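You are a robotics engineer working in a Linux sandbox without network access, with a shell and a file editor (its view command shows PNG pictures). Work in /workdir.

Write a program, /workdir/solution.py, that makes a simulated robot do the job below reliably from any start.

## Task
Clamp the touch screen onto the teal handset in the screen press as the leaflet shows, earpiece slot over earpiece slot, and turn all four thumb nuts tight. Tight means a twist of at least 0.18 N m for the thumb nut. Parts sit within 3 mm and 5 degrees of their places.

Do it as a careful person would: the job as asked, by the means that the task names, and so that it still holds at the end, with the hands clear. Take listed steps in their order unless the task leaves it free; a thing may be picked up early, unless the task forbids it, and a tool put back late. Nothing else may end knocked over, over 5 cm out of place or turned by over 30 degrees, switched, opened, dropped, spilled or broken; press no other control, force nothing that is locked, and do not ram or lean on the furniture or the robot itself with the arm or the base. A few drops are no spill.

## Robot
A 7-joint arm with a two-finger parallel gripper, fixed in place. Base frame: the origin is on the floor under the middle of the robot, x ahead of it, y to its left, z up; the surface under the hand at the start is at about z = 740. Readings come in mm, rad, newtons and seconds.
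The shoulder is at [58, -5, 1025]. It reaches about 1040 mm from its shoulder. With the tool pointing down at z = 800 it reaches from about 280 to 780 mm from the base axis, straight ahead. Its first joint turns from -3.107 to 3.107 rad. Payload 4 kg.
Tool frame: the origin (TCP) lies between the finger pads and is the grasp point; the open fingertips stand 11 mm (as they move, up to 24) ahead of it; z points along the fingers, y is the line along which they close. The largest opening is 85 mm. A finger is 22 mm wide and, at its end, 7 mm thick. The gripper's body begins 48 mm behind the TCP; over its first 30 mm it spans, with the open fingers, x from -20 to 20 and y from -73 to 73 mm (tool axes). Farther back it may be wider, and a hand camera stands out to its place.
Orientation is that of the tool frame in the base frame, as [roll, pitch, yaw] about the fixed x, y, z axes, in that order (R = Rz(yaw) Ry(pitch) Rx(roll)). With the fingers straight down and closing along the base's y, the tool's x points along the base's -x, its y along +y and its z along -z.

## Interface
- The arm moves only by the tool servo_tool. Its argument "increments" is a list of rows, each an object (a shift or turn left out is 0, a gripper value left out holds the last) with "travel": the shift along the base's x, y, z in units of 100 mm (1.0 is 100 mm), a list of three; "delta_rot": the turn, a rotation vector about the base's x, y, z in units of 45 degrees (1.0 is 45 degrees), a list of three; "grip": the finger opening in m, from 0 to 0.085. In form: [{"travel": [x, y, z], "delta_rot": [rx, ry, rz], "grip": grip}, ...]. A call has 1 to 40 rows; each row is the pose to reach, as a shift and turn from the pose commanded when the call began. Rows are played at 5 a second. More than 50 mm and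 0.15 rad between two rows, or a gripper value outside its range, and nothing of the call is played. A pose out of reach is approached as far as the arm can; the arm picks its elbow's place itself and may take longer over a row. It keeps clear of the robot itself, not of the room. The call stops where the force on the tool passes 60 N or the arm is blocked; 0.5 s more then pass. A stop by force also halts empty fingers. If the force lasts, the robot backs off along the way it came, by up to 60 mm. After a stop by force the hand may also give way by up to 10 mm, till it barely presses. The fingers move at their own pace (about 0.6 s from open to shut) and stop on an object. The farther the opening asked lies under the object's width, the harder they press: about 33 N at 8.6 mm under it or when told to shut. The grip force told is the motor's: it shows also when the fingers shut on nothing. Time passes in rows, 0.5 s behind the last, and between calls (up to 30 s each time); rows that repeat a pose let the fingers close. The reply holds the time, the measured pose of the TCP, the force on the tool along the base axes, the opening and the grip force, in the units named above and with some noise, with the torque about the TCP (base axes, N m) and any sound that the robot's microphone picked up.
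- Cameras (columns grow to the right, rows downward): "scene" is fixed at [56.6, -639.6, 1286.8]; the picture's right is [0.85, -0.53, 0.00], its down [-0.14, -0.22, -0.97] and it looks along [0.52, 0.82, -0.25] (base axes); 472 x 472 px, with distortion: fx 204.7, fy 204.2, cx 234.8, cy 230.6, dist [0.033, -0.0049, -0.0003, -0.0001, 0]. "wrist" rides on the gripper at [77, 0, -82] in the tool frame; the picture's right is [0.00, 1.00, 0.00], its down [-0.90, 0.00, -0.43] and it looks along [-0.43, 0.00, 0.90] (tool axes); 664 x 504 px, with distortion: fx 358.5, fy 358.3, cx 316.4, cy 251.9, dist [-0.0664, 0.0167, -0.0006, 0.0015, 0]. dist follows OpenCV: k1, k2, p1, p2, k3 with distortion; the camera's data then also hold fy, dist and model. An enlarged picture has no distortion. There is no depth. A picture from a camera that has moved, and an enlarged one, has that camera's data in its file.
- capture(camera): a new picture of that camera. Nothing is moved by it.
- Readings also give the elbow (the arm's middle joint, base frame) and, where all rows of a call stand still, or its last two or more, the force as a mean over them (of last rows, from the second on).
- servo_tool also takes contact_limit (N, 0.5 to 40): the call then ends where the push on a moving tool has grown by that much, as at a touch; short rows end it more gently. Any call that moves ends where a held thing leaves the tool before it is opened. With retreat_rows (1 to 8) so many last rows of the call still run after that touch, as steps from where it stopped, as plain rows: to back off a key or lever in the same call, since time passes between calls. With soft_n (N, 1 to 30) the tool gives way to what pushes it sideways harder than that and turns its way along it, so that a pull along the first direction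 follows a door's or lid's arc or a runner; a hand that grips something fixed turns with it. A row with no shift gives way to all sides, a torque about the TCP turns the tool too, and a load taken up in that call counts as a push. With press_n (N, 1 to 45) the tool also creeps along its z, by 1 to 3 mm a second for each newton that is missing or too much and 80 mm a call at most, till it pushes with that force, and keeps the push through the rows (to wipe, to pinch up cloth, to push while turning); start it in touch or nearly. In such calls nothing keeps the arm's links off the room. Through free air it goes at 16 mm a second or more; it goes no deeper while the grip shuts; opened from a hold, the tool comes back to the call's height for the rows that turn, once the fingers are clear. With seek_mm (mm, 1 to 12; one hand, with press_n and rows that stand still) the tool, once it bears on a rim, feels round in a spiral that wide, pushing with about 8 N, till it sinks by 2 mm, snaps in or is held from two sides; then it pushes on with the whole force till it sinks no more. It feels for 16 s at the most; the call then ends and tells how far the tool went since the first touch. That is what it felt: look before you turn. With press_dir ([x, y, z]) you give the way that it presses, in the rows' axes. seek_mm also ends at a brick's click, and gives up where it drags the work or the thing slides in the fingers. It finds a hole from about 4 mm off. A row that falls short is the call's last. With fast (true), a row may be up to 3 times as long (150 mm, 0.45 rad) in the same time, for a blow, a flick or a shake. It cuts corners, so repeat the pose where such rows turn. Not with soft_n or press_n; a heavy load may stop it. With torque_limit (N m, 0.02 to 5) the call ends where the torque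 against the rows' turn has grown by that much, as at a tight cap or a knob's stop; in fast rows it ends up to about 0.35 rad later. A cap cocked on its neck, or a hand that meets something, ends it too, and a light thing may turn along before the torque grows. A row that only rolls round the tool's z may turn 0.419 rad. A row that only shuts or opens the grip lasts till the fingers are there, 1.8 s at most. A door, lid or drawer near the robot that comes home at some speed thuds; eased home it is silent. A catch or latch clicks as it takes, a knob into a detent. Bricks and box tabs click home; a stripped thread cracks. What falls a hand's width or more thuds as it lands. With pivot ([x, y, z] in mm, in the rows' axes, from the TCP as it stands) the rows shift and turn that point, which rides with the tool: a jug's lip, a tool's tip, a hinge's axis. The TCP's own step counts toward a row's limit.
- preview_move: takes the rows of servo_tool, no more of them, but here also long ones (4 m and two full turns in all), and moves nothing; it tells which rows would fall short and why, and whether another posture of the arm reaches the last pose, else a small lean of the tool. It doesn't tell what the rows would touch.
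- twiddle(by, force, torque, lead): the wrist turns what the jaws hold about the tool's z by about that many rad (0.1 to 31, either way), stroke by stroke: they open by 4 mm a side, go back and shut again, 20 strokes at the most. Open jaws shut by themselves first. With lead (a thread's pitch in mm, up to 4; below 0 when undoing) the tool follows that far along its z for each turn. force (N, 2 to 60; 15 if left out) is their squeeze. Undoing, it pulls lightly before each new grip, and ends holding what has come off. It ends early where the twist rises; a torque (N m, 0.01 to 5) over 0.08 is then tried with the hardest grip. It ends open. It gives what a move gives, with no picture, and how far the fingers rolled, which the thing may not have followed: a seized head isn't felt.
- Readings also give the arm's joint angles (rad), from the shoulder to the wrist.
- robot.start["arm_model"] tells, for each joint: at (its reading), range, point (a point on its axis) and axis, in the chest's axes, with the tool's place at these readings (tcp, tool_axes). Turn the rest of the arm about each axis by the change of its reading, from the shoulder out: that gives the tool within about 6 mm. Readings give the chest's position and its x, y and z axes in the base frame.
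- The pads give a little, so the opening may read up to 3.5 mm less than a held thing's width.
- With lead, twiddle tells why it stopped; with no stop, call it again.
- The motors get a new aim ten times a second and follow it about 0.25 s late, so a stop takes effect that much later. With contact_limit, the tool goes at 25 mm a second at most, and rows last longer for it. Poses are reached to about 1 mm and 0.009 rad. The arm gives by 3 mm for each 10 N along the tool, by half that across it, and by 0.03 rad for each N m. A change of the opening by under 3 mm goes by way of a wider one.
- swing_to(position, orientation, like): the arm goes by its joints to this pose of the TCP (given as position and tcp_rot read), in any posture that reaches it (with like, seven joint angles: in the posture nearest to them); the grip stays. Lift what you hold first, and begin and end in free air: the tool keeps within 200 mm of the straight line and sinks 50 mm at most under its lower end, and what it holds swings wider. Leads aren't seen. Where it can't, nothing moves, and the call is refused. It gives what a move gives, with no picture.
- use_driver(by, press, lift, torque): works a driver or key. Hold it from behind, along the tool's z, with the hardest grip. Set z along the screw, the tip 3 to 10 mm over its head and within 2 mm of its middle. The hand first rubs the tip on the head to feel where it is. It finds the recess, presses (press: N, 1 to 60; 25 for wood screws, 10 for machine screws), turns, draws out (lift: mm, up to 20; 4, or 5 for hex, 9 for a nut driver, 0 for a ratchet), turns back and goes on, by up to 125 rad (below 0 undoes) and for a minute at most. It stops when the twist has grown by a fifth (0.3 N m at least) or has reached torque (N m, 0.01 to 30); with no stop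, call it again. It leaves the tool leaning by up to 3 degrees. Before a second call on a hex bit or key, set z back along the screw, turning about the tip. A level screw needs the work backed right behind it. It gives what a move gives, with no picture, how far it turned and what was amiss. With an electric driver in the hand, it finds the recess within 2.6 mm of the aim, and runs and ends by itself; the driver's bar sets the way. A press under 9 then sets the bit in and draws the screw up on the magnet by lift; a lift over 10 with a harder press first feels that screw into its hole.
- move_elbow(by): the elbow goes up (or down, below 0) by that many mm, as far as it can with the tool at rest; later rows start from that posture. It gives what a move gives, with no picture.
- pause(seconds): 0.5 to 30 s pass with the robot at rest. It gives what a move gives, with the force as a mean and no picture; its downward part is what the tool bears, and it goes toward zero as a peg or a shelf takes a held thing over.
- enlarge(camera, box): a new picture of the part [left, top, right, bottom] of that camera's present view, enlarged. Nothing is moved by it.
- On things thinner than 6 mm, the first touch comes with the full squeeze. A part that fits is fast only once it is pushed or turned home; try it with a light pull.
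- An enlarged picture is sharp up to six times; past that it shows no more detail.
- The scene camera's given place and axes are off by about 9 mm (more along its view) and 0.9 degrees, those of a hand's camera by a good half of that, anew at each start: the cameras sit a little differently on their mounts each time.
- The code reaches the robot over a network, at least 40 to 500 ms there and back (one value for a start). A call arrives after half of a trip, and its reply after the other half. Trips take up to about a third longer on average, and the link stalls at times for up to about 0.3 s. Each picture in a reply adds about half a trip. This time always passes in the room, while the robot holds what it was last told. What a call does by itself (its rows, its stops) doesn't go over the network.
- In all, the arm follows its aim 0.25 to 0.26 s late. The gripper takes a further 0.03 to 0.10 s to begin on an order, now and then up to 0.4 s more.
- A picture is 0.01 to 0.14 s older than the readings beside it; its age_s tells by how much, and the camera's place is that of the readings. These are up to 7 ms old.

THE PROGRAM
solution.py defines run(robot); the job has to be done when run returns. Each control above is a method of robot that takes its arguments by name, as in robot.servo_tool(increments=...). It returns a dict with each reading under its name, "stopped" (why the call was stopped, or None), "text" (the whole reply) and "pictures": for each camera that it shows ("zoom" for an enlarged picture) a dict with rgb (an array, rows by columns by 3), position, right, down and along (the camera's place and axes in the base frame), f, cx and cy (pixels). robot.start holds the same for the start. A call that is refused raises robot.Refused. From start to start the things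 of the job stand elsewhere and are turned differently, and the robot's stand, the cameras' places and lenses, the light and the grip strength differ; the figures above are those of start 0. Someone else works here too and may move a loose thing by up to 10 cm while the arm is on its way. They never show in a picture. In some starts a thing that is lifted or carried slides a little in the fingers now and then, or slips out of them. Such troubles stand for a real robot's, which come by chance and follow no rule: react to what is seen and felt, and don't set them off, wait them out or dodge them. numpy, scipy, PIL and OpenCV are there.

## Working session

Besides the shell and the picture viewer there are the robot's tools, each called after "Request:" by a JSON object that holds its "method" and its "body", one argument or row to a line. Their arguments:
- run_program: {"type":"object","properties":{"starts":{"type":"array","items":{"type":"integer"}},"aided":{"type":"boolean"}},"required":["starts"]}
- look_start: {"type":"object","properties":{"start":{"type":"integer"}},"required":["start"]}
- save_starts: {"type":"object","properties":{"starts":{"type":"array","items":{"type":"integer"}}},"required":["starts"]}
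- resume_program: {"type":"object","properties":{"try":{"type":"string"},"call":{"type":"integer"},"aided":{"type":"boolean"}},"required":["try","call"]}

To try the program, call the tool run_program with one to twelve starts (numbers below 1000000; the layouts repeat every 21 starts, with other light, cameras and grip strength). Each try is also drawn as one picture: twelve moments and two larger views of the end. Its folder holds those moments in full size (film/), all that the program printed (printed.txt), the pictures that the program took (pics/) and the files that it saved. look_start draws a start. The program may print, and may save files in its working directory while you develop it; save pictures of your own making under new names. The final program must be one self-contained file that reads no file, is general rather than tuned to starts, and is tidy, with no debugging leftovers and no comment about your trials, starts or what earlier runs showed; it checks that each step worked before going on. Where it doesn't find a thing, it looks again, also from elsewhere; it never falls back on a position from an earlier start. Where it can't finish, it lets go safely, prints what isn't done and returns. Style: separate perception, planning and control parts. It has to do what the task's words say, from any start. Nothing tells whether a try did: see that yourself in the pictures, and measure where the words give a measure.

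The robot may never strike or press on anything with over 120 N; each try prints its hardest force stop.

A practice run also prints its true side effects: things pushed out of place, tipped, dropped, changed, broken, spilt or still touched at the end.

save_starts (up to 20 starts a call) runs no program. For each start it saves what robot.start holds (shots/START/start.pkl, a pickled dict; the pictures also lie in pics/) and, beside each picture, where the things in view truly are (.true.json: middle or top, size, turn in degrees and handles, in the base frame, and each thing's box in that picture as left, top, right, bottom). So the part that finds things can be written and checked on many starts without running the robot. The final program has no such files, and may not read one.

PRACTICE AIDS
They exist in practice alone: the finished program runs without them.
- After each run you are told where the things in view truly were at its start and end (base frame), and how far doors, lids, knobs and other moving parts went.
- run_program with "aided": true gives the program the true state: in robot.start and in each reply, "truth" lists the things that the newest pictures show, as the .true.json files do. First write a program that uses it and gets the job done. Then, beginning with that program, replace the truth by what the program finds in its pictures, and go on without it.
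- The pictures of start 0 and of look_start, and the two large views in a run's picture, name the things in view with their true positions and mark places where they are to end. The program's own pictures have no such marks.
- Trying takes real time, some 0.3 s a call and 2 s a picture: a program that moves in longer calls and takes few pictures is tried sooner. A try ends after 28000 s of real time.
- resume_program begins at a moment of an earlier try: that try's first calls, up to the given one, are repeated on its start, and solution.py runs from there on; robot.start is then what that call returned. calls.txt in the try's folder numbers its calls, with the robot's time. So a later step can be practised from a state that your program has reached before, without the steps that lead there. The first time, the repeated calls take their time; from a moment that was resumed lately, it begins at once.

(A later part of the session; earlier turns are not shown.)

```bash
cd /workdir; cat src/v_nuts.py src/c_fit.py src/d_find.py; cat dev/exp_drop.py dev/trace.py dev/bench_lib.py; ls runs | tail -20; ls runs/034* | head -30
```

```text
LEAD = 1.0 / (2 * np.pi)  # mm that a nut sinks per rad


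@dataclass
class Thread:
    """A nut on its stud, and the height of its underside in the base's frame."""
    seat: Seat
    height: float
    tight: bool = False

    def pose(self, bench):
        return bench.base.T @ pose((*self.seat.T[:2, 3], self.height))

    @property
    def way(self):
        """How far the nut stands over its seat."""
        return self.height - self.seat.T[2, 3]


class Spanner:
    """Turns the thumb nuts with the fingers, stroke by stroke."""

    OPEN = 38.0
    TOUCH, SNUG, TIGHT, HARDEST = 0.08, 0.15, 0.28, 0.45  # N m; a weak grip slips short of the last of these

    def __init__(self, arm, bench, scout, hand):
        self.arm, self.bench, self.scout, self.hand = arm, bench, scout, hand

    def stroke_at(self, place):
        stroke = plan_stroke(place, self.bench)
        if stroke is None:
            raise Setback("a stud is out of reach")
        return stroke

    def twist(self, nut, angle, pace, lead=LEAD, **options):
        """Turns the hand clockwise about a nut's axis, by a pace (rad) a row. Returns how far, and if all the way."""
        start, axis = self.arm.aim, nut[:3, 2]
        count = int(np.ceil(abs(angle) / pace))
        poses = [shifted(turned_about(start, nut[:3, 3], -axis * a), -axis * a * lead)
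                 for a in np.linspace(0, angle, count + 1)[1:]]
        whole = self.arm.follow(poses, twist=1.02 * pace, **options)
        half = count // 2
        return angle * (half + 1) / count - turn_vector(self.arm.pose @ inverse(poses[half])) @ axis, whole

    def engage(self, seat, target, stroke):
        """Sets the held nut on its stud and turns it until it stays under a light pull. Returns the nut, let go of."""
        arm, hand = self.arm, self.hand
        for attempt in range(3):
            tool, _ = hand.line_up(seat, target)
            place = self.scout.place_of(seat)
            if not arm.lower(shifted(tool, UP * (THREAD_TOP - 2.5 - seat.T[2, 3])), 5, 3.8) or attempt:
                hand.seek()
            arm.bear(5, 4.0)
            hand.check_load()
            turned, whole = self.twist(place, stroke.heading(place, arm.aim) - stroke.end, 0.13, torque_limit=self.SNUG)
            if not whole:
                self.twist(place, -max(turned, 0.2), 0.13)
            elif arm.bear(-6, 2.5):
                arm.bear(0, 2.5)
                nut = hand.leave()
                self.scout.track_press()
                nut.T = Thread(seat, THREAD_TOP - turned * LEAD).pose(self.bench)
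                return nut
            hand.draw_out()
        raise Setback("the nut doesn't take the thread")

    def approach(self, thread, angle):
        """Brings the open fingers round a nut, to turn it by an angle. Returns the stroke and the nut's height."""
        arm, bench = self.arm, self.bench
        if thread.way < -4:
            raise Failure(f"{thread.seat.label} turns and turns without getting tight")
        stroke = self.stroke_at(thread.pose(bench))
        heading = stroke.beginning(angle)
        arm.travel(stroke.tool(thread.pose(bench), heading), bench, grip=self.OPEN)
        self.scout.track_press()
        height = self.seen_height(thread)
        if arm.feel(stroke.tool(thread.pose(bench), heading), 6) > 4:
            raise Setback("the fingers met something beside a nut")
        return stroke, height

    def seen_height(self, thread):
        nut = self.scout.sight_on_stud(thread.pose(self.bench))
        if not nut.sure:
            raise Setback(f"{thread.seat.label} can't be made out on its stud")
        return (inverse(self.bench.base.T) @ nut.part.T)[2, 3]

    def turn(self, thread, stroke, angle, torque, pace):
        """Turns a nut that is between the fingers by an angle at most. Returns how far, and whether it resisted."""
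        arm, total = self.arm, 0.0
        quick = 0.4 if stroke.pitch == 0 else 0.13
        while total < angle - 0.1:
            nut, start = thread.pose(self.bench), stroke.beginning(angle - total)
            if arm.opening < self.OPEN - 3:
                arm.grip(self.OPEN)
            back = stroke.heading(nut, arm.aim) - start
            if abs(back) > 0.05:
                self.twist(nut, back, quick, lead=0)
            arm.settle(stroke.tool(nut, start), tolerance=0.6, tries=3)
            if not self.hand.close_on(NUT):
                arm.grip(self.OPEN)
                raise Setback("the fingers missed a nut on its stud")
            sweep = min(angle - total, start - stroke.end)
            turned, whole = self.twist(nut, sweep, min(pace, quick), torque_limit=torque)
            total += turned
            thread.height -= turned * LEAD
            if not whole:
                return total, True
        return total, False

    def let_go(self):
        self.arm.grip(self.OPEN)
        self.hand.rise()

    def run_down(self, thread):
        """Spins a nut down to just over its collar. Tells whether it has followed the fingers there."""
        angle = (thread.way - 0.1) / LEAD
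        stroke, before = self.approach(thread, angle)
        turned, _ = self.turn(thread, stroke, angle, self.SNUG, 0.4)
        self.let_go()
        self.scout.track_press()
        lag = turned * LEAD - (before - self.seen_height(thread))
        if lag > 1.5:
            thread.height += lag
        return thread.way < 1.2

    def bed_down(self, thread):
        """Turns a nut on until it just bears on its collar. Tells whether it does."""
        stroke, _ = self.approach(thread, 2 * np.pi)
        _, bears = self.turn(thread, stroke, 2 * np.pi, self.TOUCH, 0.1)
        self.let_go()
        return bears

    def tighten(self, thread):
        """Turns a nut until it resists, and gives it a last hard twist. Tells whether it was tight before already."""
        was_tight, angle = thread.tight, 0.9 if thread.tight else 2 * np.pi
        stroke, _ = self.approach(thread, angle)
        _, thread.tight = self.turn(thread, stroke, angle, self.TIGHT, 0.08)
        if thread.tight:
            self.turn(replace(thread), stroke, 1.2, self.HARDEST, 0.05)
        self.let_go()
        return was_tight and thread.tight


BLURS = (0.8, 1.2, 1.8, 2.7, 4.0, 6.0, 9.0)


@dataclass
class Fit:
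    T: np.ndarray
    support: float  # how well the pictures bear out the model's edges, from 0 to 1


def edge_profiles(view, points, tangents, reach):
    """Edge strength across each model edge, for offsets up to three times reach (mm) to either side."""
    pixels = view.project(points)
    ahead = view.project(points + 0.2 * tangents) - pixels
    normals = unit(ahead[:, ::-1] * (1, -1))
    scale = view.focal[0] / np.median(apply(inverse(view.camera), points)[:, 2])
    reach = max(reach, 0.8 / scale)
    blur = min(BLURS, key=lambda b: abs(np.log(b / (0.4 * reach * scale))))
    offsets = np.linspace(-3, 3, 25) * reach
    probes = pixels[:, None] + normals[:, None] * (offsets * scale)[None, :, None]
    xx, xy, yy = np.moveaxis(view.tensor_at(probes, blur), 2, 0)
    nx, ny = normals[:, :1], normals[:, 1:]
    across = np.maximum(xx * nx * nx + 2 * xy * nx * ny + yy * ny * ny, 0)
    strength = np.sqrt(across) * (across / (xx + yy + 1e-7)) ** 3
    return strength, offsets, normals, scale, reach


def nearest_edges(strength, offsets, reach):
    """For each profile the offset of its most likely edge, and the trust in it."""
    left, middle, right = strength[:, :-2], strength[:, 1:-1], strength[:, 2:]
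    merit = np.where((middle >= left) & (middle > right), middle / (middle + 0.12), 0)
    merit = merit * np.exp(-0.5 * (offsets[1:-1] / (1.2 * reach)) ** 2)
    rows, k = np.arange(len(merit)), merit.argmax(axis=1)
    a, b, c = left[rows, k], middle[rows, k], right[rows, k]
    fine = np.clip(0.5 * (a - c) / np.minimum(a - 2 * b + c, -1e-9), -0.5, 0.5)
    return offsets[k + 1] + fine * (offsets[1] - offsets[0]), merit[rows, k]


def visible_edges(shape, T, view, others):
    points, tangents, weights = shape.edges(apply(inverse(T), view.camera[:3, 3]))
    seen = view.sees(apply(T, points), others)
    return points[seen], tangents[seen], weights[seen]


def fit(shape, start, views, reach, slack=(10, 10, 10, 0.5, 0.5, 0.5), others=(), axes=None, finest=0.25):
    """Moves a part's model until its edges lie on those of the pictures.

    reach is how far (mm) edges are sought at first. slack is the expected departure from the start,
    as shifts along and turns about the given axes, or the part's own.
    """
    T, middle = start.copy(), pose(UP * shape.size[2] / 2)
    frame = np.kron(np.eye(2), np.eye(3) if axes is None else start[:3, :3].T @ axes)
    stiffness = frame / np.square(slack) @ frame.T
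    while True:
        edges = [(view, *visible_edges(shape, T, view, others)) for view in views]
        edges = [edge for edge in edges if len(edge[1]) > 8]
        if not edges:
            return Fit(T, 0.0)
        for _ in range(3):
            off = inverse(start @ middle) @ T @ middle
            H, g = stiffness, -stiffness @ np.r_[off[:3, 3], turn_vector(off)]
            trusts = []
            for view, local, tangents, weights in edges:
                points, tangents = apply(T, local), tangents @ T[:3, :3].T
                strength, offsets, normals, scale, used = edge_profiles(view, points, tangents, reach)
                error, trust = nearest_edges(strength, offsets, used)
                moved = view.project(points[:, None] + 0.1 * T[:3, :3].T) - view.project(points)[:, None]
                slope = (moved * normals[:, None]).sum(axis=2) / (0.1 * scale)
                J = np.c_[slope, np.cross(local - middle[:3, 3], slope)]
                w = weights * trust / (4 * used ** 2)
                H, g = H + (J.T * w) @ J, g + (J.T * w) @ error
                trusts.append((trust, weights))
            step = np.linalg.solve(H, g)
            T = T @ middle @ pose(step[:3], turn(step[3:])) @ inverse(middle)
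        if reach <= finest:
            trust, weights = (np.concatenate(column) for column in zip(*trusts))
            return Fit(T, np.average(trust, weights=weights))
        reach = max(0.6 * reach, finest)


class Mosaic:
    """Views fused into one picture from above, at the height of the parts' tops."""

    STEP = 1.5

    def __init__(self, views, low, high, z):
        self.low, self.z = np.array(low, float), z
        grid = level_grid(low, high, self.STEP, z)
        colour, total = np.zeros(grid.shape, np.float32), np.full(grid.shape[:2], 1e-9, np.float32)
        edges = np.zeros(grid.shape[:2], np.complex64)
        for view in views:
            image, valid = view.from_above(grid)
            sight = view.camera[:3, 3] - grid
            distance = np.linalg.norm(sight, axis=2)
            fade = np.minimum(cv2.distanceTransform(valid.astype(np.uint8), cv2.DIST_L1, 3) / 10, 1)
            weight = (fade * (sight[..., 2] / distance) ** 6 * (300 / distance) ** 2).astype(np.float32)
            xx, xy, yy = np.moveaxis(structure_tensor(image, 0.8), 2, 0)
            strength = np.sqrt(xx + yy)
            edges += weight * (xx - yy + 2j * xy) / (strength * (strength + 0.15) + 1e-6)
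            colour += weight[..., None] * image
            total += weight
        self.colour, self.edges, self.seen = colour / total[..., None], edges / total, total > 0.01

    def cells(self, points):
        cells = np.rint((np.asarray(points)[..., :2] - self.low) / self.STEP).astype(int)
        return np.clip(cells[..., 1], 0, self.seen.shape[0] - 1), np.clip(cells[..., 0], 0, self.seen.shape[1] - 1)

    def candidates(self, shape, count):
        """The flat poses at which the outline of a shape's top matches best."""
        top = np.abs(shape.points[:, 2] - shape.size[2]) < 1
        size = [fft.next_fast_len(n) for n in self.seen.shape]
        spectrum = fft.fft2(ndimage.gaussian_filter(self.edges * self.seen, 0.7), size)
        steps = 1 if shape.symmetry > 2 else int(shape.radius * 1.6 / shape.symmetry)
        best, angles = np.zeros(size, np.float32), np.zeros(size, np.float32)
        for yaw in np.arange(steps) * 2 * np.pi / shape.symmetry / steps:
            R = turn(UP * yaw)
            cells = np.rint(shape.points[top] @ R.T / self.STEP).astype(int)
            tangents = shape.tangents[top] @ R.T
            template = np.zeros(size, np.complex64)
            np.add.at(template, (cells[:, 1], cells[:, 0]),
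                      -shape.weights[top] * (tangents[:, 0] + 1j * tangents[:, 1]) ** 2)
            score = fft.ifft2(spectrum * np.conj(fft.fft2(template))).real / shape.weights[top].sum()
            angles[score > best] = yaw
            best = np.maximum(best, score)
        return [flat_pose(*place, self.z - shape.size[2], angles[cell]) for cell, place in self.peaks(best, 0.2, count)]

    def blobs(self, shape, count):
        """The places where a patch of a round part's size and colour stands out from all round it."""
        blur = 0.25 * shape.radius / self.STEP
        tinted = np.any([tint.holds(self.colour) for tint in shape.marks[0][1]], axis=0).reshape(self.seen.shape)
        level = cv2.GaussianBlur(np.log(self.colour + 25), (0, 0), blur)
        steps = np.rint(circle(1.6 * shape.radius / self.STEP, sides=8)).astype(int)
        contrasts = [np.linalg.norm(level - np.roll(level, step, axis=(0, 1)), axis=2) for step in steps]
        score = np.sort(contrasts, axis=0)[1] * cv2.GaussianBlur(np.float32(tinted & self.seen), (0, 0), blur)
        return [place for _, place in self.peaks(score, 0.06, count)]

    def peaks(self, score, least, count):
        """The cells and places of the highest peaks of a score."""
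        cells = np.argwhere((score == ndimage.maximum_filter(score, 11)) & (score > least))
        cells = cells[np.argsort(-score[tuple(cells.T)])[:count]]
        return [(tuple(cell), self.low + self.STEP * cell[::-1]) for cell in cells]
_RNG={}
def _truth_of(j,name):
    T=_J.get('truth') or []; T=T if isinstance(T,list) else T.get('things',[])
    return [(x['centre'],x.get('yaw'),x.get('tilt')) for x in T if name in x['name']]
_carry=Hand.carry
def _dropping_carry(h,goal):
    j=_J['job']; arm=h.arm; shape=h.load.shape; key=j.todo[0].label if j.todo else None
    if 'g' not in _RNG: _RNG['g']=np.random.default_rng(int(abs(j.bench.base.T[0,3])*1000)%100000); _RNG['done']=set()
    g=_RNG['g']; p={NUT:0.9,COLLAR:0.75,BAR:0.75}.get(shape,0.55)
    if key in _RNG['done'] or globals().get('NO_DROPS'): return _carry(h,goal)
    _RNG['done'].add(key)
    if g.uniform()>p: return _carry(h,goal)
    shut=shape.grip_width-shape.squeeze
    if shape is BAR and g.uniform()<0.5:
        T=shifted(arm.aim,UP*55); arm.line(T); axis=(T@h.load.T)[:3,0]*g.choice([-1,1])
        T=turned_about(T,T[:3,3],axis*62*DEG)
        if np.isfinite(strain(T)): arm.line(T)
        arm.grip(shape.grip_width+14); arm.grip(shut); _log('DROP rolled bar'); h.check_load(); return
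    play=arm.play
    def cut(poses,grip=None,**o):
        k=min(int(g.integers(5,10)) if g.uniform()<0.65 else int(g.integers(5,max(len(poses),6))),len(poses)-1)
        rows=[{"travel":((T[:3,3]-arm.aim[:3,3])/100).tolist(),"delta_rot":(turn_vector(T[:3,:3]@arm.aim[:3,:3].T)/(np.pi/4)).tolist()} for T in (poses+[poses[-1]]*3)[:k+2]]
        for r in rows[k:]: r['grip']=(shape.grip_width+12)/1000
        arm.call('servo_tool',increments=rows); arm.play=play; _log('DROP',shape.name,'row',k,'of',len(poses)); arm.grip(shut); return False
    arm.play=cut
    try: _carry(h,goal)
    finally: arm.play=play
Hand.carry=_dropping_carry
_wrap(Scout,'locate',lambda s,r,sh,w:_log('       truth',_truth_of(_J['job'],sh.name)) if sh is not BASE else None)
_wrap(Hand,'drag',before=lambda h,p,t,s:_log('       DRAG',p.shape.name,p.middle,to_polar(t)*(1/DEG,1,1,1/DEG,1/DEG,1/DEG),s))
_wrap(Hand,'park',before=lambda h,t=None:_log('       PARK',None if t is None else (t[:3,3],'tilt %.0f'%(tilt_of(t)/DEG))))
_print2=print
def print(*a):
    if 'left the' in str(a[0]) or 'not where it was exp' in str(a[0]): _log('>>>',*a)
    else: _print2(*a)
def _work(j):
    j.persist(j.get_ready)
    while j.todo: j.persist(j.fill,j.todo[0])
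Job.work=_work
import pickle as _pk, builtins as _b, traceback as _tb, time as _time
np.set_printoptions(suppress=True,precision=2,linewidth=200)
_T0=_time.time(); _LOG=open('trace.txt','w'); _VIEWS=[]; _J={'job':None,'n':0,'depth':0}; _STATES={}
def _vec(T): return np.r_[T[:3,3],turn_vector(T)/DEG]
def _log(*a): _b.print(*a,file=_LOG,flush=True)
def print(*a):
    j=_J['job']; t=j.arm.state.get('clock',0) if j else 0
    _log('>>>',*a)
    if not str(a[0]).startswith('In place'): _b.print('%.0f'%t,*a)
_SKIP=('position','tcp_rot','ft_force','mean force','torque','width','gripper_force','joint angles','elbow','clock','stopped','text','truth','pictures','chest position','chest axes')
def _wrap(cls,name,after=None,before=None):
    f=getattr(cls,name)
    def g(self,*a,**k):
        if before: before(self,*a,**k)
        r=f(self,*a,**k)
        if after: after(self,r,*a,**k)
        return r
    setattr(cls,name,g)
import sys as _sys
def _who():
    f=_sys._getframe(2); n=[]
    while f is not None:
        c=f.f_code.co_name
        if c not in('g','play','follow','call','line','<genexpr>','<lambda>','<listcomp>','persist','work','run','fill','_after_call','_run','sight','surest') and f.f_code.co_filename==_who.__code__.co_filename: n.append(c)
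        f=f.f_back
    return '/'.join(n[:3][::-1])
def _after_call(a,r,name,**k):
    s=a.state; _J['n']+=1; p=a.pose
    _log('%4d %6.1f %-28s %s r%d'%(_J['n'],s['clock'],_who(),name if name!='servo_tool' else '',len(k.get('increments',()))),p[:3,3],'y%.0f'%(yaw_of(p)/DEG),'F',a.force,'Mz',s['torque'][2],'w',s['width'],'gf',s['gripper_force'],("STOP "+s["stopped"][11:60] if s["stopped"] else ""),{x:str(v)[:150] for x,v in s.items() if x not in _SKIP and 'allow' not in x and 'stopped' not in x} or '')
_wrap(Arm,'call',_after_call)
def _after_look(a,v,*p):
    v.index=len(_VIEWS); v.rec=dict(call=_J['n'],pic=_J['pic'],tag=_who(),focal=v.focal,centre=v.centre,dist=v.dist,reported=v.reported,opening=a.opening,rig=v.rig,items=[],truth=_J.get('truth')); _VIEWS.append(v.rec)
    _log('%4d look #%d'%(_J['n'],v.index),v.rec['tag'])
_wrap(Arm,'look',_after_look)
_fit=fit; _FITS=[]
def fit(shape,start,views,*a,**k):
    r=_fit(shape,start,views,*a,**k); w=_who()
    if 'examine' not in w and 'fallen' not in w and 'candidate' not in w and 'sight_on_stud' not in w:
        _log('       fit',shape.name,w,'moved',_vec(inverse(start)@r.T),'sup %.2f'%r.support)
        if hasattr(views[0],'rec'): views[0].rec['items'].append((shape.name,r.T))
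    return r
_examine=examine
def examine(part,views,others):
    r=_examine(part,views,others)
    _log('       examine',part.shape.name,'at',r.part.T[:3,3],'yaw %.1f tilt %.1f'%(yaw_of(r.part.T)/DEG,tilt_of(r.part.T)/DEG),'moved',r.part.middle-part.middle,'sup %.2f lik %.2f'%(r.support,r.likeness))
    for v in views: v.rec['items'].append((part.shape.name,r.part.T))
    return r
def _seat_log(s,r,shape,T):
    _log('       in seat',shape.name,_vec(inverse(T)@r.part.T),'sup %.2f lik %.2f'%(r.support,r.likeness))
_wrap(Scout,'sight_in_seat',_seat_log)
_wrap(Bench,'recognise',lambda b,r,*a:_log('       recognised',[(p.shape.name,p.middle.round().tolist()) for p in r]))
_wrap(Hand,'pick',before=lambda h,p,g:_log('       grasp',p.shape.name,'polar',to_polar(g.tool)*(1/DEG,1,1,1/DEG,1/DEG,1/DEG),'open %.0f cost %.1f'%(g.opening,g.cost),'held',_vec(g.held@pose(R=downward(0)))))
_wrap(Hand,'line_up',lambda h,r,s,t:_log('       lined up: off',(h.arm.pose[:3,3]-r[0][:3,3]),'goal z %.1f drop %.1f'%(r[0][2,3],r[1])))
_wrap(Spanner,'twist',lambda s,r,n,a,*x,**k:_log('       twist %.2f of %.2f'%(r[0],a),r[1]))
_wrap(Spanner,'seen_height',lambda s,r,t:_log('       height',t.seat.label,'seen %.2f believed %.2f'%(r,t.height)))
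_wrap(Spanner,'tighten',lambda s,r,t:_log('       tightened',t.seat.label,r,'height %.2f'%t.height,t.tight))
_wrap(Spanner,'bed_down',lambda s,r,t:_log('       bedded',t.seat.label,r,'height %.2f'%t.height),before=lambda *a:_mark(_J['job']))
_SH={s.name:s for s in (BASE,MOULD,HANDSET,SCREEN,PAD,PLATE,BAR,COLLAR,NUT)}
def _snap(j):
    b=j.bench; P=lambda L:[(p.shape.name,p.T.tolist()) for p in L]
    return dict(table=b.table,leaf=b.leaflet and (b.leaflet.T.tolist(),b.leaflet.half_width),base=b.base and b.base.T.tolist(),loose=P(b.loose),built=P(b.built),plan=b.floor_plan and b.floor_plan.corners[ConvexHull(b.floor_plan.corners).vertices].round(1).tolist(),
        todo=len(j.todo),threads=[t.height for t in j.threads],mount=j.arm.rig.mount.tolist(),corr=j.arm.rig.correction.tolist(),over={k:(np.asarray(v).tolist()) for k,v in j.arm.overview.items() if k in('f','fy','cx','cy','dist','position','right','down','along')})
def _mark(j,*a):
    _STATES[_J['n']]=_snap(j); _log('=== state',_J['n'],j.todo[0].label if j.todo else 'tighten'); _dump()
_wrap(Job,'fill',before=_mark); _wrap(Job,'tighten',before=_mark); _wrap(Spanner,'run_down',before=lambda *a:_mark(_J['job']))
def _dump():
    _pk.dump([{**{k:v for k,v in r.items() if k!='rig'},'mount':r['rig'].mount,'corr':r['rig'].correction} for r in _VIEWS],open('views.pkl','wb')); _pk.dump(_STATES,open('states.pkl','wb'))
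_init=Job.__init__
def _job_init(j,robot):
    S=globals().get('RESUME')
    if S:
        s=dict(robot.start); s['pictures']={'wrist':{**S['over'],'rgb':np.zeros((504,664,3),np.uint8)}}; robot.start=s
    class _R:
        def __getattr__(self,n):
            f=getattr(robot,n)
            if n not in('capture','enlarge'): return f
            def g(**k):
                r=f(**k); _J['truth']=r.get('truth'); _J['n']+=1; _J['pic']=_J.get('pic',0)+1
                return r
            return g
    _init(j,_R()); _J['job']=j
    if S:
        b=j.bench; A=np.array; P=lambda L:[Part(_SH[n],A(T)) for n,T in L]; _J['n']=S['call']
        b.table=S['table']; b.leaflet=S['leaf'] and Leaflet(A(S['leaf'][0]),S['leaf'][1]); b.base=S['base'] and Part(BASE,A(S['base'])); b.loose=P(S['loose']); b.built=P(S['built']); b.floor_plan=Solid(S['plan'])
        seats=j.todo; j.threads=[Thread(s,h) for s,h in zip(seats[-4:],S['threads'])]; j.todo=seats[len(seats)-S['todo']:]
        j.arm.rig.mount=A(S['mount']); j.arm.rig.correction=A(S['corr']); j.arm.rig.samples=100; j.scout.base_in_doubt=b.base is None
        def ready():
            if S.get('mosaic'): b.mosaic=Mosaic(j.scout.views_from(survey_poses(j.arm.rig.mount,b.table)[0]),*Scout.AREA,b.table+15)
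            return True
        j.get_ready=ready
Job.__init__=_job_init
_run=run
def run(robot):
    try: _run(robot)
    except Exception: _log(_tb.format_exc()); raise
    finally: _dump(); _log('cpu',_time.process_time(),'wall',_time.time()-_T0,_time.strftime('%H:%M'))
import sys,glob,pickle,time
exec(''.join(open(f).read() for f in sorted(glob.glob('/workdir/src/[a-y]_*.py'))))
np.set_printoptions(suppress=True,precision=2,linewidth=170)
SH={s.name:s for s in (BASE,MOULD,HANDSET,SCREEN,PAD,PLATE,BAR,COLLAR,NUT)}
class Flat:
    colour=np.full((2,2,3),100.)
    def cells(s,p): n=len(p); return np.zeros(n,int),np.zeros(n,int)
def states(run): return pickle.load(open(f'/workdir/runs/{run}/states.pkl','rb'))
def bench_of(run,k,real=False):
    S=states(run)[k]; A=np.array; P=lambda L:[Part(SH[n],A(T)) for n,T in L]
    b=Bench(table=S['table']); b.leaflet=S['leaf'] and Leaflet(A(S['leaf'][0]),S['leaf'][1]); b.base=S['base'] and Part(BASE,A(S['base'])); b.loose=P(S['loose']); b.built=P(S['built']); b.floor_plan=Solid(S['plan']); b.mosaic=Flat()
    if real: b.mosaic=Mosaic([v for v in views(run) if 'survey' in v.tag],*Scout.AREA,b.table+15)
    return b
def views(run,which=None):
    R=pickle.load(open(f'/workdir/runs/{run}/views.pkl','rb')); pics=sorted(glob.glob(f'/workdir/runs/{run}/pics/*.png')); pics=[p for p in pics if not p.split('/')[-1].startswith('000')]
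    out=[]
    for i,r in enumerate(R):
        if which is None and 'survey' not in r['tag']: continue
        if which is not None and i not in which: continue
        v=View.__new__(View); v.rgb=cv2.imread(pics[r['pic']-1])[...,::-1].copy(); v.size=np.array(v.rgb.shape[1::-1])
        for k in ('focal','centre','dist','reported','opening','tag'): setattr(v,k,r[k])
        v.fingers=finger_solids(round(v.opening,1)); v.rig=Rig(r['mount']); v.rig.correction=r['corr']; out.append(v)
    return out
027_start59
028_start59
029_start59
030_start59
031_start59
032_start59
033_start47
033_start65
033_start67
033_start69
033_start70
033_start71
033_start72
034_start65
034_start69
034_start72
034_start73
034_start74
034_start75
034_start76
runs/034_start65:
calls.txt
film
film.png
pics
printed.txt
solution.py
states.pkl
trace.txt
views.pkl

runs/034_start69:
calls.txt
film
film.png
pics
printed.txt
solution.py
states.pkl
trace.txt
views.pkl

runs/034_start72:
calls.txt
film
film.png
pics
printed.txt
solution.py
states.pkl
```

```bash
cd /workdir; for s in 65 69 72 73 74 75 76; do echo "== $s"; cat runs/034_start$s/printed.txt | cut -c1-120 | uniq -c -f1 | head -30; done; cat src/m_kin.py
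```

```text
== 65
      1 1556 Stopping: a step has failed too often.
      1 1561 Not done: clamp bar 2, collar 1, collar 2, collar 3, collar 4, nut 1, nut 2, nut 3, nut 4, tightening the nuts.
== 69
      3 255 Setback: the fingers missed the mould.
      5 463 Setback: the fingers missed the screen.
      1 1713 Not done: tightening the nuts.
== 72
      1 1260 Stopping: a step has failed too often.
      1 1264 Not done: clamp bar 2, collar 1, collar 2, collar 3, collar 4, nut 1, nut 2, nut 3, nut 4, tightening the nuts.
== 73
      1 929 Setback: the fingers missed the collar.
     15 1605 Setback: the hand can't get at the collar.
      1 1903 Stopping: a step has failed too often.
      1 1916 Not done: collar 4, nut 1, nut 2, nut 3, nut 4, tightening the nuts.
== 74
      1 1123 Setback: the hand can't get at the nut.
      1 1639 Not done: tightening the nuts.
== 75
      1 1259 Not done: tightening the nuts.
== 76
      3 927 Setback: the hand can't get at the collar.
      1 1809 Not done: tightening the nuts.


# ======================================================================================
# Planning
# ======================================================================================

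SHOULDER = np.array([60.0, 0.0, 1025.0])
UPPER_ARM, FOREARM, HAND = 420.8, 314.4, 309.5
REACH = 728.0


def downward(yaw):
    """The tool's axes with the fingers straight down and the camera on the side that yaw names."""
    return turn(UP * yaw) @ np.diag([1.0, -1.0, -1.0])


def bearing(point):
    """Azimuth of a point about the shoulder, and its level distance from it."""
    x, y = np.asarray(point)[:2] - SHOULDER[:2]
    return np.arctan2(y, x), np.hypot(x, y)


def stretch(T):
    """Distance from the shoulder to the wrist for a tool pose."""
    return np.linalg.norm(T[..., :3, 3] - HAND * T[..., :3, 2] - SHOULDER, axis=-1)


def joint_angles(T):
    """The arm's joint angles for a tool pose, with the elbow up."""
    wrist = T[:3, 3] - HAND * T[:3, 2] - SHOULDER
    d, azimuth = np.linalg.norm(wrist), np.arctan2(wrist[1], wrist[0])
    outward = np.array([np.cos(azimuth), np.sin(azimuth), 0])
    elbow = np.arccos(np.clip((d * d - UPPER_ARM ** 2 - FOREARM ** 2) / (2 * UPPER_ARM * FOREARM), -1, 1))
    lift = np.arccos(wrist[2] / d) - np.arctan2(FOREARM * np.sin(elbow), UPPER_ARM + FOREARM * np.cos(elbow))
    forearm = np.sin(lift + elbow) * outward + np.cos(lift + elbow) * UP
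    hinge = unit(np.cross(forearm, T[:3, 2]))

    def angle(a, b, axis):
        return np.arctan2(np.cross(a, b) @ axis, a @ b)

    return np.array([azimuth, lift, 0, elbow, angle(np.cross(UP, outward), hinge, -forearm),
                     np.arccos(np.clip(forearm @ T[:3, 2], -1, 1)), angle(hinge, -T[:3, 1], -T[:3, 2])])


def to_polar(T):
    """A tool pose as azimuth, distance, height, and yaw and lean relative to the azimuth."""
    azimuth, distance = bearing(T[:3, 3])
    lean = swing(-UP, T[:3, 2])
    x = turn(-lean) @ T[:3, 0]
    return np.array([azimuth, distance, T[2, 3], wrap(np.arctan2(x[1], x[0]) - azimuth),
                     *(turn(-UP * azimuth) @ lean)[:2]])


def from_polar(azimuth, distance, z, yaw=0.0, side_lean=0.0, back_lean=0.0):
    R = turn(UP * azimuth) @ turn([side_lean, back_lean, 0]) @ downward(yaw)
    return pose((SHOULDER[0] + distance * np.cos(azimuth), SHOULDER[1] + distance * np.sin(azimuth), z), R)


def strain(T, reach=REACH):
    """How awkward a tool pose is for the arm; infinite where it can't be held."""
    length = stretch(T)
    if length > reach:
        return np.inf
    q, yaw = joint_angles(T), to_polar(T)[3]
    if q[3] > 2.4 or abs(q[4]) > 1.7 or not 0.35 < q[5] < 1.9 or max(abs(q[6]), abs(yaw), 1.5 * abs(q[6] - yaw)) > 2.8:
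        return np.inf
    lean = np.arccos(np.clip(-T[2, 2], -1, 1))
    return (lean / 0.5) ** 2 + 0.3 * (q[6] / 2) ** 4 + max(length - 705, 0) / 50


def within_reach(T):
    """The pose, drawn in towards the shoulder if it is too far."""
    wrist = T[:3, 3] - HAND * T[:3, 2] - SHOULDER
    excess = np.hypot(*wrist[:2]) - np.sqrt(max(REACH ** 2 - wrist[2] ** 2, 0))
    return shifted(T, -max(excess, 0) * unit(wrist * (1, 1, 0)))


def path(a, b):
    """Poses that lead round the shoulder from one polar pose to another."""
    d = b - a
    length = abs(d[0]) * max(a[1], b[1]) + np.hypot(d[1], d[2])
    angle = abs(d[0] + d[3]) + np.hypot(d[4], d[5]) + abs(d[0]) * max(np.hypot(*a[4:]), np.hypot(*b[4:]))
    count = max(1, int(np.ceil(max(length / 40, angle / 0.13))))
    return [from_polar(*(a + d * k / count)) for k in range(count + 1)]


def aloft(T, outline, bench):
    """The nearest pose at which the outline of the hand and its load clears the press and the leaflet."""
    T = shifted(T, UP * max(bench.table + STUD_TOP + 28 - apply(T, outline)[:, 2].min(), 0))
    excess = bench.intrusion(apply(T, outline)) + 15
    if excess > 0:
        T = shifted(T, -excess * unit(bench.leaflet.T[:3, 0] * (1, 1, 0)))
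    return within_reach(T)


def viewpoints(point, mount, height, offsets):
    """Tool poses from which the camera faces a point; offsets move it outward and to the left."""
    azimuth, distance = bearing(point)
    R = from_polar(azimuth, distance, 0, back_lean=-np.clip((distance - 560) / 7, 0, 38) * DEG)[:3, :3]
    return [within_reach(shifted(facing(point, R, mount, height), turn(UP * azimuth) @ (*offset, 0)))
            for offset in offsets]


def facing(point, R, mount, height):
    """The tool pose with these axes and at this height that shows a point in the picture, clear of the fingers."""
    camera, ray = R @ mount[:3, 3], R @ (mount[:3, 2] - 0.2 * mount[:3, 1])
    return pose(point + ray * (height + camera[2] - point[2]) / ray[2] - camera, R)


def survey_poses(mount, table):
    """Four rounds of views: over the table, out to its back, from nearer, and about one spot."""
    over = [from_polar(az * DEG, 530, table + 260, 100 * DEG) for az in (0, 21, 42, 63, 84, 103)]
    out = [from_polar(az * DEG, 650, table + 230, back_lean=-32 * DEG) for az in (92, 75, 58, 41, 24, 7, -10)]
    near = [from_polar(az * DEG, 500, table + 150, -100 * DEG) for az in (-20, 0, 20, 40, 60, 80)]
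    spot = from_polar(40 * DEG, 520, table)[:3, 3]
    stances = ((-90, 0, 0), (-90, -25, 0), (-30, 20, -20), (30, -20, -20), (90, 25, 0),
               (120, 0, 0), (120, -20, 0), (0, 0, 0))
    about = [facing(spot, from_polar(40 * DEG, 520, 0, *np.radians(stance))[:3, :3], mount, table + 135)
             for stance in stances]
    return over, out, near, about
```

```bash
cd /workdir; grep -n -B14 "missed the" runs/034_start*/trace.txt | grep -E "examine|truth|grasp|pick|missed" | cut -c1-260 | head -90
```

```text
runs/034_start69/trace.txt-185-       examine mould at [420.05 501.45 763.2 ] yaw 35.3 tilt 10.8 moved [-0.16 -0.18  0.25] sup 0.62 lik 0.99
runs/034_start69/trace.txt-186-       truth [([418.0, 504.0, 777.0], -145.0, 11)]
runs/034_start69/trace.txt-187-       grasp mould polar [ 54.39 617.55 786.68 -19.13   0.     0.  ] open 58 cost 0.0 held [ 0.01  0.   23.56 -0.    0.16  0.  ]
runs/034_start69/trace.txt-188- 154  246.9 move_aside/pick/travel        r6 [417.83 504.65 833.71] y35 F [ 0.1  0.3 -0.6] Mz 0.0 w 58.2 gf 0.0  
runs/034_start69/trace.txt-189- 155  248.1 move_aside/pick/travel        r3 [417.83 504.55 834.01] y35 F [-0.01  0.18 -0.01] Mz 0.0 w 58.2 gf 0.0  
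runs/034_start69/trace.txt-190- 156 look #58 _work/move_aside/pick
runs/034_start69/trace.txt-191-       fit mould _work/move_aside/pick moved [ 0.01 -0.48 -0.2  -0.06 -0.1   0.05] sup 0.66
runs/034_start69/trace.txt-192- 157  251.1 move_aside/pick/feel          r11 [418.8  501.35 786.76] y35 F [-0.1  0.1  0.1] Mz -0.01 w 58.2 gf 0.0  
runs/034_start69/trace.txt-193- 158  251.9 move_aside/pick/settle        r1 [419.8  502.25 787.16] y35 F [0.3 0.4 0. ] Mz 0.0 w 58.2 gf 0.1  
runs/034_start69/trace.txt-194- 159  253.8 pick/close_on/grip            r1 [421.1  502.45 790.95] y35 F [ 0.31 -0.63  4.78] Mz 0.03 w 31.2 gf 0.6  
runs/034_start69/trace.txt-195- 160  255.2 move_aside/pick/grip          r1 [421.   502.25 791.05] y35 F [-0.06 -0.05  0.17] Mz 0.01 w 58.8 gf 0.1  
runs/034_start69/trace.txt:196:>>> Setback: the fingers missed the mould.
runs/034_start69/trace.txt-208-       examine mould at [417.23 507.3  761.93] yaw 35.4 tilt 9.5 moved [-2.77  5.78 -1.26] sup 0.62 lik 1.00
runs/034_start69/trace.txt-209-       truth [([416.0, 509.0, 776.0], -145.0, 10)]
runs/034_start69/trace.txt-210-       grasp mould polar [ 54.91 620.67 785.41 -19.48   0.     0.  ] open 58 cost 0.0 held [ 0.01  0.   23.54 -0.    0.13  0.  ]
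runs/034_start69/trace.txt-211- 170  270.0 move_aside/pick/travel        r6 [417.4  508.18 834.86] y35 F [-0.5  0.3  1.1] Mz -0.02 w 58.3 gf 0.0  
runs/034_start69/trace.txt-212- 171 look #63 _work/move_aside/pick
runs/034_start69/trace.txt-213-       fit mould _work/move_aside/pick moved [ 0.36  0.02  0.03 -0.01 -0.1   0.03] sup 0.66
runs/034_start69/trace.txt-214- 172  273.0 move_aside/pick/feel          r11 [416.31 508.72 784.18] y36 F [-0.5  0.5 -0.6] Mz 0.0 w 58.3 gf 0.1  
runs/034_start69/trace.txt-215- 173  273.8 move_aside/pick/settle        r1 [417.01 507.72 785.58] y36 F [0.8 0.5 0.8] Mz 0.01 w 58.3 gf 0.0  
runs/034_start69/trace.txt-216- 174  275.1 pick/close_on/grip            r1 [418.81 508.62 790.98] y35 F [-0.05 -0.34  3.48] Mz 0.03 w 29.9 gf 0.6 STOP row 1: the held thing left the tool; the commande 
runs/034_start69/trace.txt-217- 175  276.0 move_aside/pick/grip          r1 [418.41 509.22 790.28] y35 F [ 0.16 -0.13  0.03] Mz 0.0 w 59.0 gf 0.0  
runs/034_start69/trace.txt:218:>>> Setback: the fingers missed the mould.
runs/034_start69/trace.txt-230-       examine mould at [415.45 513.49 761.45] yaw 35.8 tilt 8.2 moved [-1.72  6.13 -0.46] sup 0.62 lik 0.99
runs/034_start69/trace.txt-231-       truth [([414.0, 515.0, 775.0], -144.0, 8)]
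runs/034_start69/trace.txt-232-       grasp mould polar [ 55.36 624.71 784.94 -19.59   0.     0.  ] open 58 cost 0.0 held [ 0.    0.   23.53 -0.    0.03  0.  ]
runs/034_start69/trace.txt-233- 185  289.2 move_aside/pick/travel        r7 [417.65 511.63 835.74] y36 F [0.3 0.3 0.5] Mz -0.04 w 58.0 gf 0.0  
runs/034_start69/trace.txt-234- 186  290.4 move_aside/pick/travel        r3 [417.65 511.73 835.84] y36 F [-0.04 -0.14 -0.1 ] Mz -0.01 w 58.0 gf 0.0  
runs/034_start69/trace.txt-235- 187 look #68 _work/move_aside/pick
runs/034_start69/trace.txt-236-       fit mould _work/move_aside/pick moved [ 0.01 -0.09 -0.21 -0.06 -0.15  0.03] sup 0.66
runs/034_start69/trace.txt-237- 188  293.5 move_aside/pick/feel          r12 [414.37 513.58 785.13] y36 F [ 0.7 -0.3  1.2] Mz 0.02 w 58.0 gf 0.1  
runs/034_start69/trace.txt-238- 189  294.3 move_aside/pick/settle        r1 [414.47 513.68 785.43] y36 F [-0.1 -0.7  0.6] Mz -0.01 w 58.0 gf 0.1  
runs/034_start69/trace.txt-239- 190  295.0 move_aside/pick/settle        r1 [415.87 513.58 784.23] y36 F [-0.4 -0.1 -0.2] Mz -0.03 w 58.0 gf 0.0  
runs/034_start69/trace.txt-240- 191  296.2 pick/close_on/grip            r1 [417.27 515.18 790.03] y36 F [ 0.37 -0.15  4.18] Mz 0.0 w 31.2 gf 0.4  
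runs/034_start69/trace.txt-241- 192  297.6 move_aside/pick/grip          r1 [417.37 515.18 790.33] y36 F [ 0.24 -0.11  0.11] Mz -0.03 w 58.0 gf 0.0  
runs/034_start69/trace.txt:242:>>> Setback: the fingers missed the mould.
runs/034_start69/trace.txt-402-       examine screen at [258.49 539.52 748.61] yaw -6.8 tilt 7.5 moved [ 0.18 -0.12  0.7 ] sup 0.67 lik 0.64
runs/034_start69/trace.txt-403-       truth [([258.0, 540.0, 750.0], -7.0, 8)]
runs/034_start69/trace.txt-404-       grasp screen polar [ 67.53 580.66 762.59 -74.38   5.78   1.62] open 71 cost 1.5 held [-22.03  -0.    16.38   0.     0.35  -0.  ]
runs/034_start69/trace.txt-405- 303  455.1 move_aside/pick/travel        r15 [280.69 536.06 813.15] y-7 F [ 1.  -0.1  0.7] Mz -0.01 w 71.1 gf 0.0  
runs/034_start69/trace.txt-406- 304 look #101 _work/move_aside/pick
runs/034_start69/trace.txt-407-       fit screen _work/move_aside/pick moved [ 0.45 -0.38  0.14  0.04  0.07 -0.07] sup 0.71
runs/034_start69/trace.txt-408- 305  458.3 move_aside/pick/feel          r12 [282.2  537.61 761.59] y-7 F [-0.1  0.8  0.4] Mz 0.0 w 71.1 gf 0.1  
runs/034_start69/trace.txt-409- 306  459.1 move_aside/pick/settle        r1 [282.9  536.81 762.79] y-7 F [-0.7 -0.3 -0.5] Mz 0.02 w 71.1 gf 0.1  
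runs/034_start69/trace.txt-410- 307  460.0 move_aside/pick/settle        r2 [281.7  537.02 762.69] y-7 F [-0.9 -0.7  0.2] Mz 0.01 w 71.1 gf 0.0  
runs/034_start69/trace.txt-411- 308  461.2 pick/close_on/grip            r1 [282.   538.72 766.39] y-6 F [0.3  0.71 4.34] Mz 0.02 w 51.3 gf 3.2  
runs/034_start69/trace.txt-412- 309  462.6 move_aside/pick/grip          r1 [282.   538.72 765.89] y-7 F [0.08 0.35 0.52] Mz 0.03 w 71.5 gf 0.0  
runs/034_start69/trace.txt:413:>>> Setback: the fingers missed the screen.
runs/034_start69/trace.txt-425-       examine screen at [257.85 537.79 748.43] yaw -6.7 tilt 8.0 moved [-0.65 -1.75 -0.18] sup 0.65 lik 0.63
runs/034_start69/trace.txt-426-       truth [([257.0, 538.0, 749.0], -7.0, 8)]
runs/034_start69/trace.txt-427-       grasp screen polar [ 67.52 578.86 762.4  -74.22   5.77   1.63] open 71 cost 1.5 held [-22.03  -0.    16.38   0.     0.33  -0.  ]
runs/034_start69/trace.txt-428- 319  481.5 move_aside/pick/travel        r15 [278.9  535.1  813.59] y-7 F [ 0.2 -0.7  0.1] Mz -0.01 w 71.2 gf 0.0  
runs/034_start69/trace.txt-429- 320 look #106 _work/move_aside/pick
runs/034_start69/trace.txt-430-       fit screen _work/move_aside/pick moved [ 0.43  0.02 -0.06 -0.08  0.08 -0.03] sup 0.71
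runs/034_start69/trace.txt-431- 321  484.6 move_aside/pick/feel          r12 [282.05 533.89 762.85] y-7 F [0.2 0.9 0.4] Mz -0.04 w 71.2 gf 0.0  
runs/034_start69/trace.txt-432- 322  485.4 move_aside/pick/settle        r1 [281.25 534.59 761.95] y-7 F [-0.4 -0.8  0.3] Mz 0.02 w 71.2 gf 0.1  
runs/034_start69/trace.txt-433- 323  486.4 pick/close_on/grip            r1 [282.55 536.59 766.15] y-6 F [0.56 1.12 3.8 ] Mz 0.02 w 52.4 gf 3.0  
runs/034_start69/trace.txt-434- 324  487.8 move_aside/pick/grip          r1 [282.75 536.59 766.35] y-6 F [-0.11  0.18  0.39] Mz 0.03 w 71.7 gf 0.0  
runs/034_start69/trace.txt:435:>>> Setback: the fingers missed the screen.
runs/034_start69/trace.txt-447-       examine screen at [257.22 537.19 748.24] yaw -6.0 tilt 7.3 moved [-0.64 -0.58 -0.18] sup 0.66 lik 0.63
runs/034_start69/trace.txt-448-       truth [([257.0, 537.0, 749.0], -6.0, 8)]
runs/034_start69/trace.txt-449-       grasp screen polar [ 67.57 578.38 762.33 -73.52   5.75   1.7 ] open 71 cost 1.5 held [-22.02  -0.    16.49   0.     0.6   -0.  ]
runs/034_start69/trace.txt-450- 334  508.2 move_aside/pick/travel        r15 [281.76 532.87 811.6 ] y-6 F [-0.5  0.1 -0.1] Mz 0.0 w 71.1 gf 0.1  
runs/034_start69/trace.txt-451- 335 look #111 _work/move_aside/pick
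runs/034_start69/trace.txt-452-       fit screen _work/move_aside/pick moved [ 0.05  0.04  0.02  0.08  0.05 -0.07] sup 0.70
runs/034_start69/trace.txt-453- 336  511.1 move_aside/pick/feel          r11 [280.08 534.88 762.52] y-6 F [ 1.2  0.1 -0.5] Mz -0.03 w 71.1 gf 0.0  
runs/034_start69/trace.txt-454- 337  511.9 move_aside/pick/settle        r1 [279.98 535.08 763.02] y-6 F [ 0.2  0.2 -0.4] Mz 0.0 w 71.1 gf 0.0  
runs/034_start69/trace.txt-455- 338  512.6 move_aside/pick/settle        r1 [280.78 534.48 762.12] y-6 F [-0.4 -0.3 -1. ] Mz 0.01 w 71.1 gf 0.1  
runs/034_start69/trace.txt-456- 339  514.3 pick/close_on/grip            r1 [281.38 536.68 766.22] y-6 F [-0.13  1.34  4.41] Mz 0.02 w 51.7 gf 1.8  
runs/034_start69/trace.txt-457- 340  515.7 move_aside/pick/grip          r1 [281.58 536.58 766.32] y-6 F [0.06 0.27 0.25] Mz -0.04 w 71.9 gf 0.1  
runs/034_start69/trace.txt:458:>>> Setback: the fingers missed the screen.
runs/034_start69/trace.txt-470-       examine screen at [256.75 536.38 748.68] yaw -5.2 tilt 7.3 moved [-0.47 -0.81  0.44] sup 0.63 lik 0.64
runs/034_start69/trace.txt-471-       truth [([256.0, 536.0, 749.0], -5.0, 8)]
runs/034_start69/trace.txt-472-       grasp screen polar [ 67.59 577.75 762.81 -72.78   5.73   1.78] open 71 cost 1.5 held [-22.02  -0.    16.53   0.     0.7   -0.  ]
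runs/034_start69/trace.txt-473- 350  536.2 move_aside/pick/travel        r15 [281.63 534.53 813.74] y-5 F [-1.1 -0.7 -0.9] Mz -0.01 w 70.8 gf 0.1  
runs/034_start69/trace.txt-474- 351 look #116 _work/move_aside/pick
runs/034_start69/trace.txt-475-       fit screen _work/move_aside/pick moved [ 0.48 -0.15 -0.04  0.12  0.16 -0.08] sup 0.70
runs/034_start69/trace.txt-476- 352  539.3 move_aside/pick/feel          r12 [280.88 533.65 762.03] y-5 F [-0.5  0.4 -0.6] Mz 0.0 w 70.8 gf 0.1  
runs/034_start69/trace.txt-477- 353  540.1 move_aside/pick/settle        r1 [280.58 534.36 762.63] y-5 F [ 0.2 -0.3 -1.3] Mz 0.01 w 70.8 gf 0.1  
runs/034_start69/trace.txt-478- 354  541.0 pick/close_on/grip            r1 [280.69 538.46 769.03] y-5 F [0.3  1.54 3.54] Mz 0.0 w 43.9 gf 6.5  
runs/034_start69/trace.txt-479- 355  542.5 move_aside/pick/grip          r1 [280.59 538.66 768.63] y-5 F [-0.09  0.15 -0.14] Mz -0.01 w 71.1 gf 0.0  
runs/034_start69/trace.txt:480:>>> Setback: the fingers missed the screen.
runs/034_start69/trace.txt-492-       examine screen at [255.04 534.52 748.4 ] yaw -4.2 tilt 7.5 moved [-1.71 -1.87 -0.28] sup 0.67 lik 0.62
runs/034_start69/trace.txt-493-       truth [([255.0, 535.0, 749.0], -4.0, 8)]
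runs/034_start69/trace.txt-494-       grasp screen polar [ 67.69 575.75 762.52 -71.91   5.7    1.86] open 71 cost 1.5 held [-22.02  -0.    16.52   0.     0.67  -0.  ]
runs/034_start69/trace.txt-495- 365  562.9 move_aside/pick/travel        r14 [279.55 532.12 810.13] y-4 F [-0.6 -0.4  0.1] Mz 0.01 w 72.0 gf 0.0  
runs/034_start69/trace.txt-496- 366 look #121 _work/move_aside/pick
runs/034_start69/trace.txt-497-       fit screen _work/move_aside/pick moved [-0.84  0.02 -0.18  0.02 -0.3  -0.05] sup 0.70
runs/034_start69/trace.txt-498- 367  565.8 move_aside/pick/feel          r11 [278.81 533.78 763.51] y-4 F [0.  0.2 0.5] Mz 0.01 w 72.0 gf 0.1  
runs/034_start69/trace.txt-499- 368  566.6 move_aside/pick/settle        r1 [278.91 533.78 763.51] y-4 F [-0.7 -0.5 -0.3] Mz 0.01 w 72.0 gf 0.0  
```

```bash
cd /workdir; for s in 69 73 74 75 76; do echo "== $s"; grep -E "DRAG|drag|truth" runs/034_start$s/trace.txt | grep -B1 -A7 DRAG | grep -v "travel" | cut -c1-230 | head -70; done
```

```text
== 69
       truth [([580.0, 336.0, 751.0], -129.0, 0), ([458.0, 523.0, 796.0], 36.0, 1)]
       DRAG bar [572.11 345.78 751.61] [ 34.03 617.91 785.73   0.     0.     0.  ] [-15.   -25.98   0.  ]
 559  828.0 move_aside/drag/feel          r9 [571.36 348.21 780.71] y34 F [ 0.1 -0.1  3.1] Mz -0.03 w 0.0 gf 17.1  
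 560  829.9 move_aside/drag/feel          r7 [554.66 321.11 779.11] y34 F [-1.9  0.   3.2] Mz 0.02 w 0.0 gf 21.4  
       truth [([580.0, 336.0, 751.0], -129.0, 0), ([458.0, 523.0, 796.0], 36.0, 1)]
       truth [([394.0, 479.0, 796.0], 36.0, 0), ([458.0, 523.0, 796.0], 36.0, 1)]
== 73
       truth []
       DRAG collar [706.   514.32 764.77] [ 38.53 813.73 795.5  -60.    -0.   -30.  ] [ 25.98 -15.     0.  ]
 699 1310.8 move_aside/drag/feel          r9 [697.77 506.65 789.18] y-25 F [0.9 0.9 0.2] Mz -0.01 w 0.0 gf 16.9  
 700 1312.0 move_aside/drag/bear          r2 [698.37 507.35 787.18] y-25 F [0.1 0.  0.3] Mz 0.02 w 0.0 gf 16.9  
 701 1313.3 move_aside/drag/bear          r2 [698.27 507.45 785.18] y-25 F [-0.4  0.  -0.6] Mz -0.01 w 0.0 gf 16.8  
 702 1315.6 move_aside/drag/feel          r7 [723.87 491.65 784.88] y-25 F [0.2 0.2 0.2] Mz -0.02 w 0.0 gf 17.3  
       truth []
== 74
       truth [([531.0, 379.0, 806.0], 51.0, 0), ([618.0, 435.0, 806.0], -151.0, 0), ([640.0, 423.0, 760.0], 137.0, 0), ([489.0, 443.0, 806.0], -41.0, 0)]
       DRAG collar [640.06 421.97 760.97] [ 35.32 711.31 786.92 -59.28  22.19 -14.72] [ -0. -30.   0.]
 548  830.8 move_aside/drag/feel          r9 [641.3  411.02 789.13] y-22 F [ 0.  -0.9  0.8] Mz -0.02 w 0.0 gf 24.7 STOP row 9: the force on the tool changed by as much a 
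 549  831.7 move_aside/drag/bear          r2 [641.3  411.02 788.93] y-22 F [-0.3  0.2  2.5] Mz 0.01 w 0.0 gf 24.4  
 550  833.7 move_aside/drag/feel          r7 [641.6  380.02 787.53] y-22 F [-0.1  1.2  0.6] Mz -0.01 w 0.0 gf 25.2  
       truth [([531.0, 379.0, 806.0], 51.0, 0), ([618.0, 435.0, 806.0], -151.0, 0), ([640.0, 421.0, 760.0], 138.0, 0), ([489.0, 443.0, 806.0], -41.0, 0)]
       DRAG collar [640.72 420.86 760.38] [ 35.22 711.19 786.33   0.72  22.19 -14.72] [ -0. -30.   0.]
 577  887.9 move_aside/drag/feel          r9 [639.18 410.7  789.62] y33 F [ 1.  -1.   1.2] Mz 0.02 w 0.0 gf 25.3 STOP row 9: the force on the tool changed by as much a 
 578  888.9 move_aside/drag/bear          r2 [639.28 410.6  789.52] y33 F [ 0.3 -0.1  2.5] Mz 0.01 w 0.0 gf 25.7  
 579  890.9 move_aside/drag/feel          r7 [639.38 381.2  788.42] y33 F [ 0.6  0.2 -1.2] Mz 0.0 w 0.0 gf 25.6  
       truth [([531.0, 379.0, 806.0], 51.0, 0), ([618.0, 435.0, 806.0], -151.0, 0), ([640.0, 420.0, 760.0], 138.0, 0), ([489.0, 443.0, 806.0], -41.0, 0)]
       DRAG collar [640.57 419.52 761.68] [ 35.13 710.28 787.63 -59.28  22.19 -14.72] [ -0. -30.   0.]
 606  947.7 move_aside/drag/feel          r9 [639.58 407.69 788.97] y-22 F [0.4 0.5 0.8] Mz 0.01 w 0.1 gf 27.0 STOP row 9: the force on the tool changed by as much a 
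 607  948.7 move_aside/drag/bear          r2 [639.68 407.79 788.77] y-22 F [0.1 0.5 2.7] Mz -0.01 w 0.1 gf 26.8  
 608  950.7 move_aside/drag/feel          r7 [639.88 378.39 786.37] y-22 F [0.3 0.3 0.9] Mz -0.05 w 0.1 gf 26.2  
--
       truth [([450.0, 274.0, 746.0], -142.0, 0), ([653.0, -13.0, 746.0], 59.0, 0), ([709.0, -33.0, 746.0], 129.0, 0), ([592.0, 321.0, 751.0], 96.0, 161)]
       DRAG nut [568.81 364.59 769.59] [ 35.62 625.95 812.13 -30.     0.     0.  ] [30.  0.  0.]
 700 1107.1 move_aside/drag/feel          r9 [568.73 364.6  807.86] y5 F [-1.1 -0.1  1.9] Mz 0.03 w 0.1 gf 26.4 STOP row 9: the force on the tool changed by as much a 
 701 1108.1 move_aside/drag/bear          r2 [568.83 364.7  807.86] y5 F [0.  0.4 1.7] Mz -0.02 w 0.1 gf 26.3  
 702 1109.1 move_aside/drag/bear          r2 [568.83 364.7  807.86] y5 F [-0.5  0.3  4.2] Mz 0.0 w 0.1 gf 26.7  
 703 1110.3 move_aside/drag/feel          r7 [574.53 364.8  807.66] y5 F [0.4 0.2 1.6] Mz -0.02 w 0.1 gf 27.2 STOP row 3: the force on the tool changed by as much a 
       truth [([450.0, 274.0, 746.0], -142.0, 0), ([653.0, -13.0, 746.0], 59.0, 0), ([709.0, -33.0, 746.0], 129.0, 0), ([592.0, 321.0, 751.0], 96.0, 161)]
== 75
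== 76
       truth [([327.0, 625.0, 743.0], -103.0, 0)]
       DRAG handset [326.79 623.99 743.88] [ 66.85 678.64 771.38   0.     0.     0.  ] [-25.98 -15.     0.  ]
 176  300.8 move_aside/drag/feel          r9 [328.04 625.42 770.81] y67 F [-0.3 -0.9  1.5] Mz 0.04 w 0.0 gf 22.0 STOP row 9: the force on the tool changed by as much a 
 177  301.9 move_aside/drag/bear          r2 [328.14 625.62 770.81] y67 F [-0.1 -0.4  0.9] Mz 0.0 w 0.0 gf 19.0  
 178  302.8 move_aside/drag/bear          r2 [328.14 625.62 770.81] y67 F [-1.  -2.4  6. ] Mz -0.01 w 0.0 gf 19.4  
 179  303.8 move_aside/drag/bear          r2 [328.14 625.62 770.81] y67 F [-0.5 -0.9  3.7] Mz -0.04 w 0.0 gf 19.5  
 180  305.8 move_aside/drag/feel          r7 [301.84 610.72 770.71] y67 F [1.  1.4 3.4] Mz 0.0 w 0.0 gf 19.4  
```

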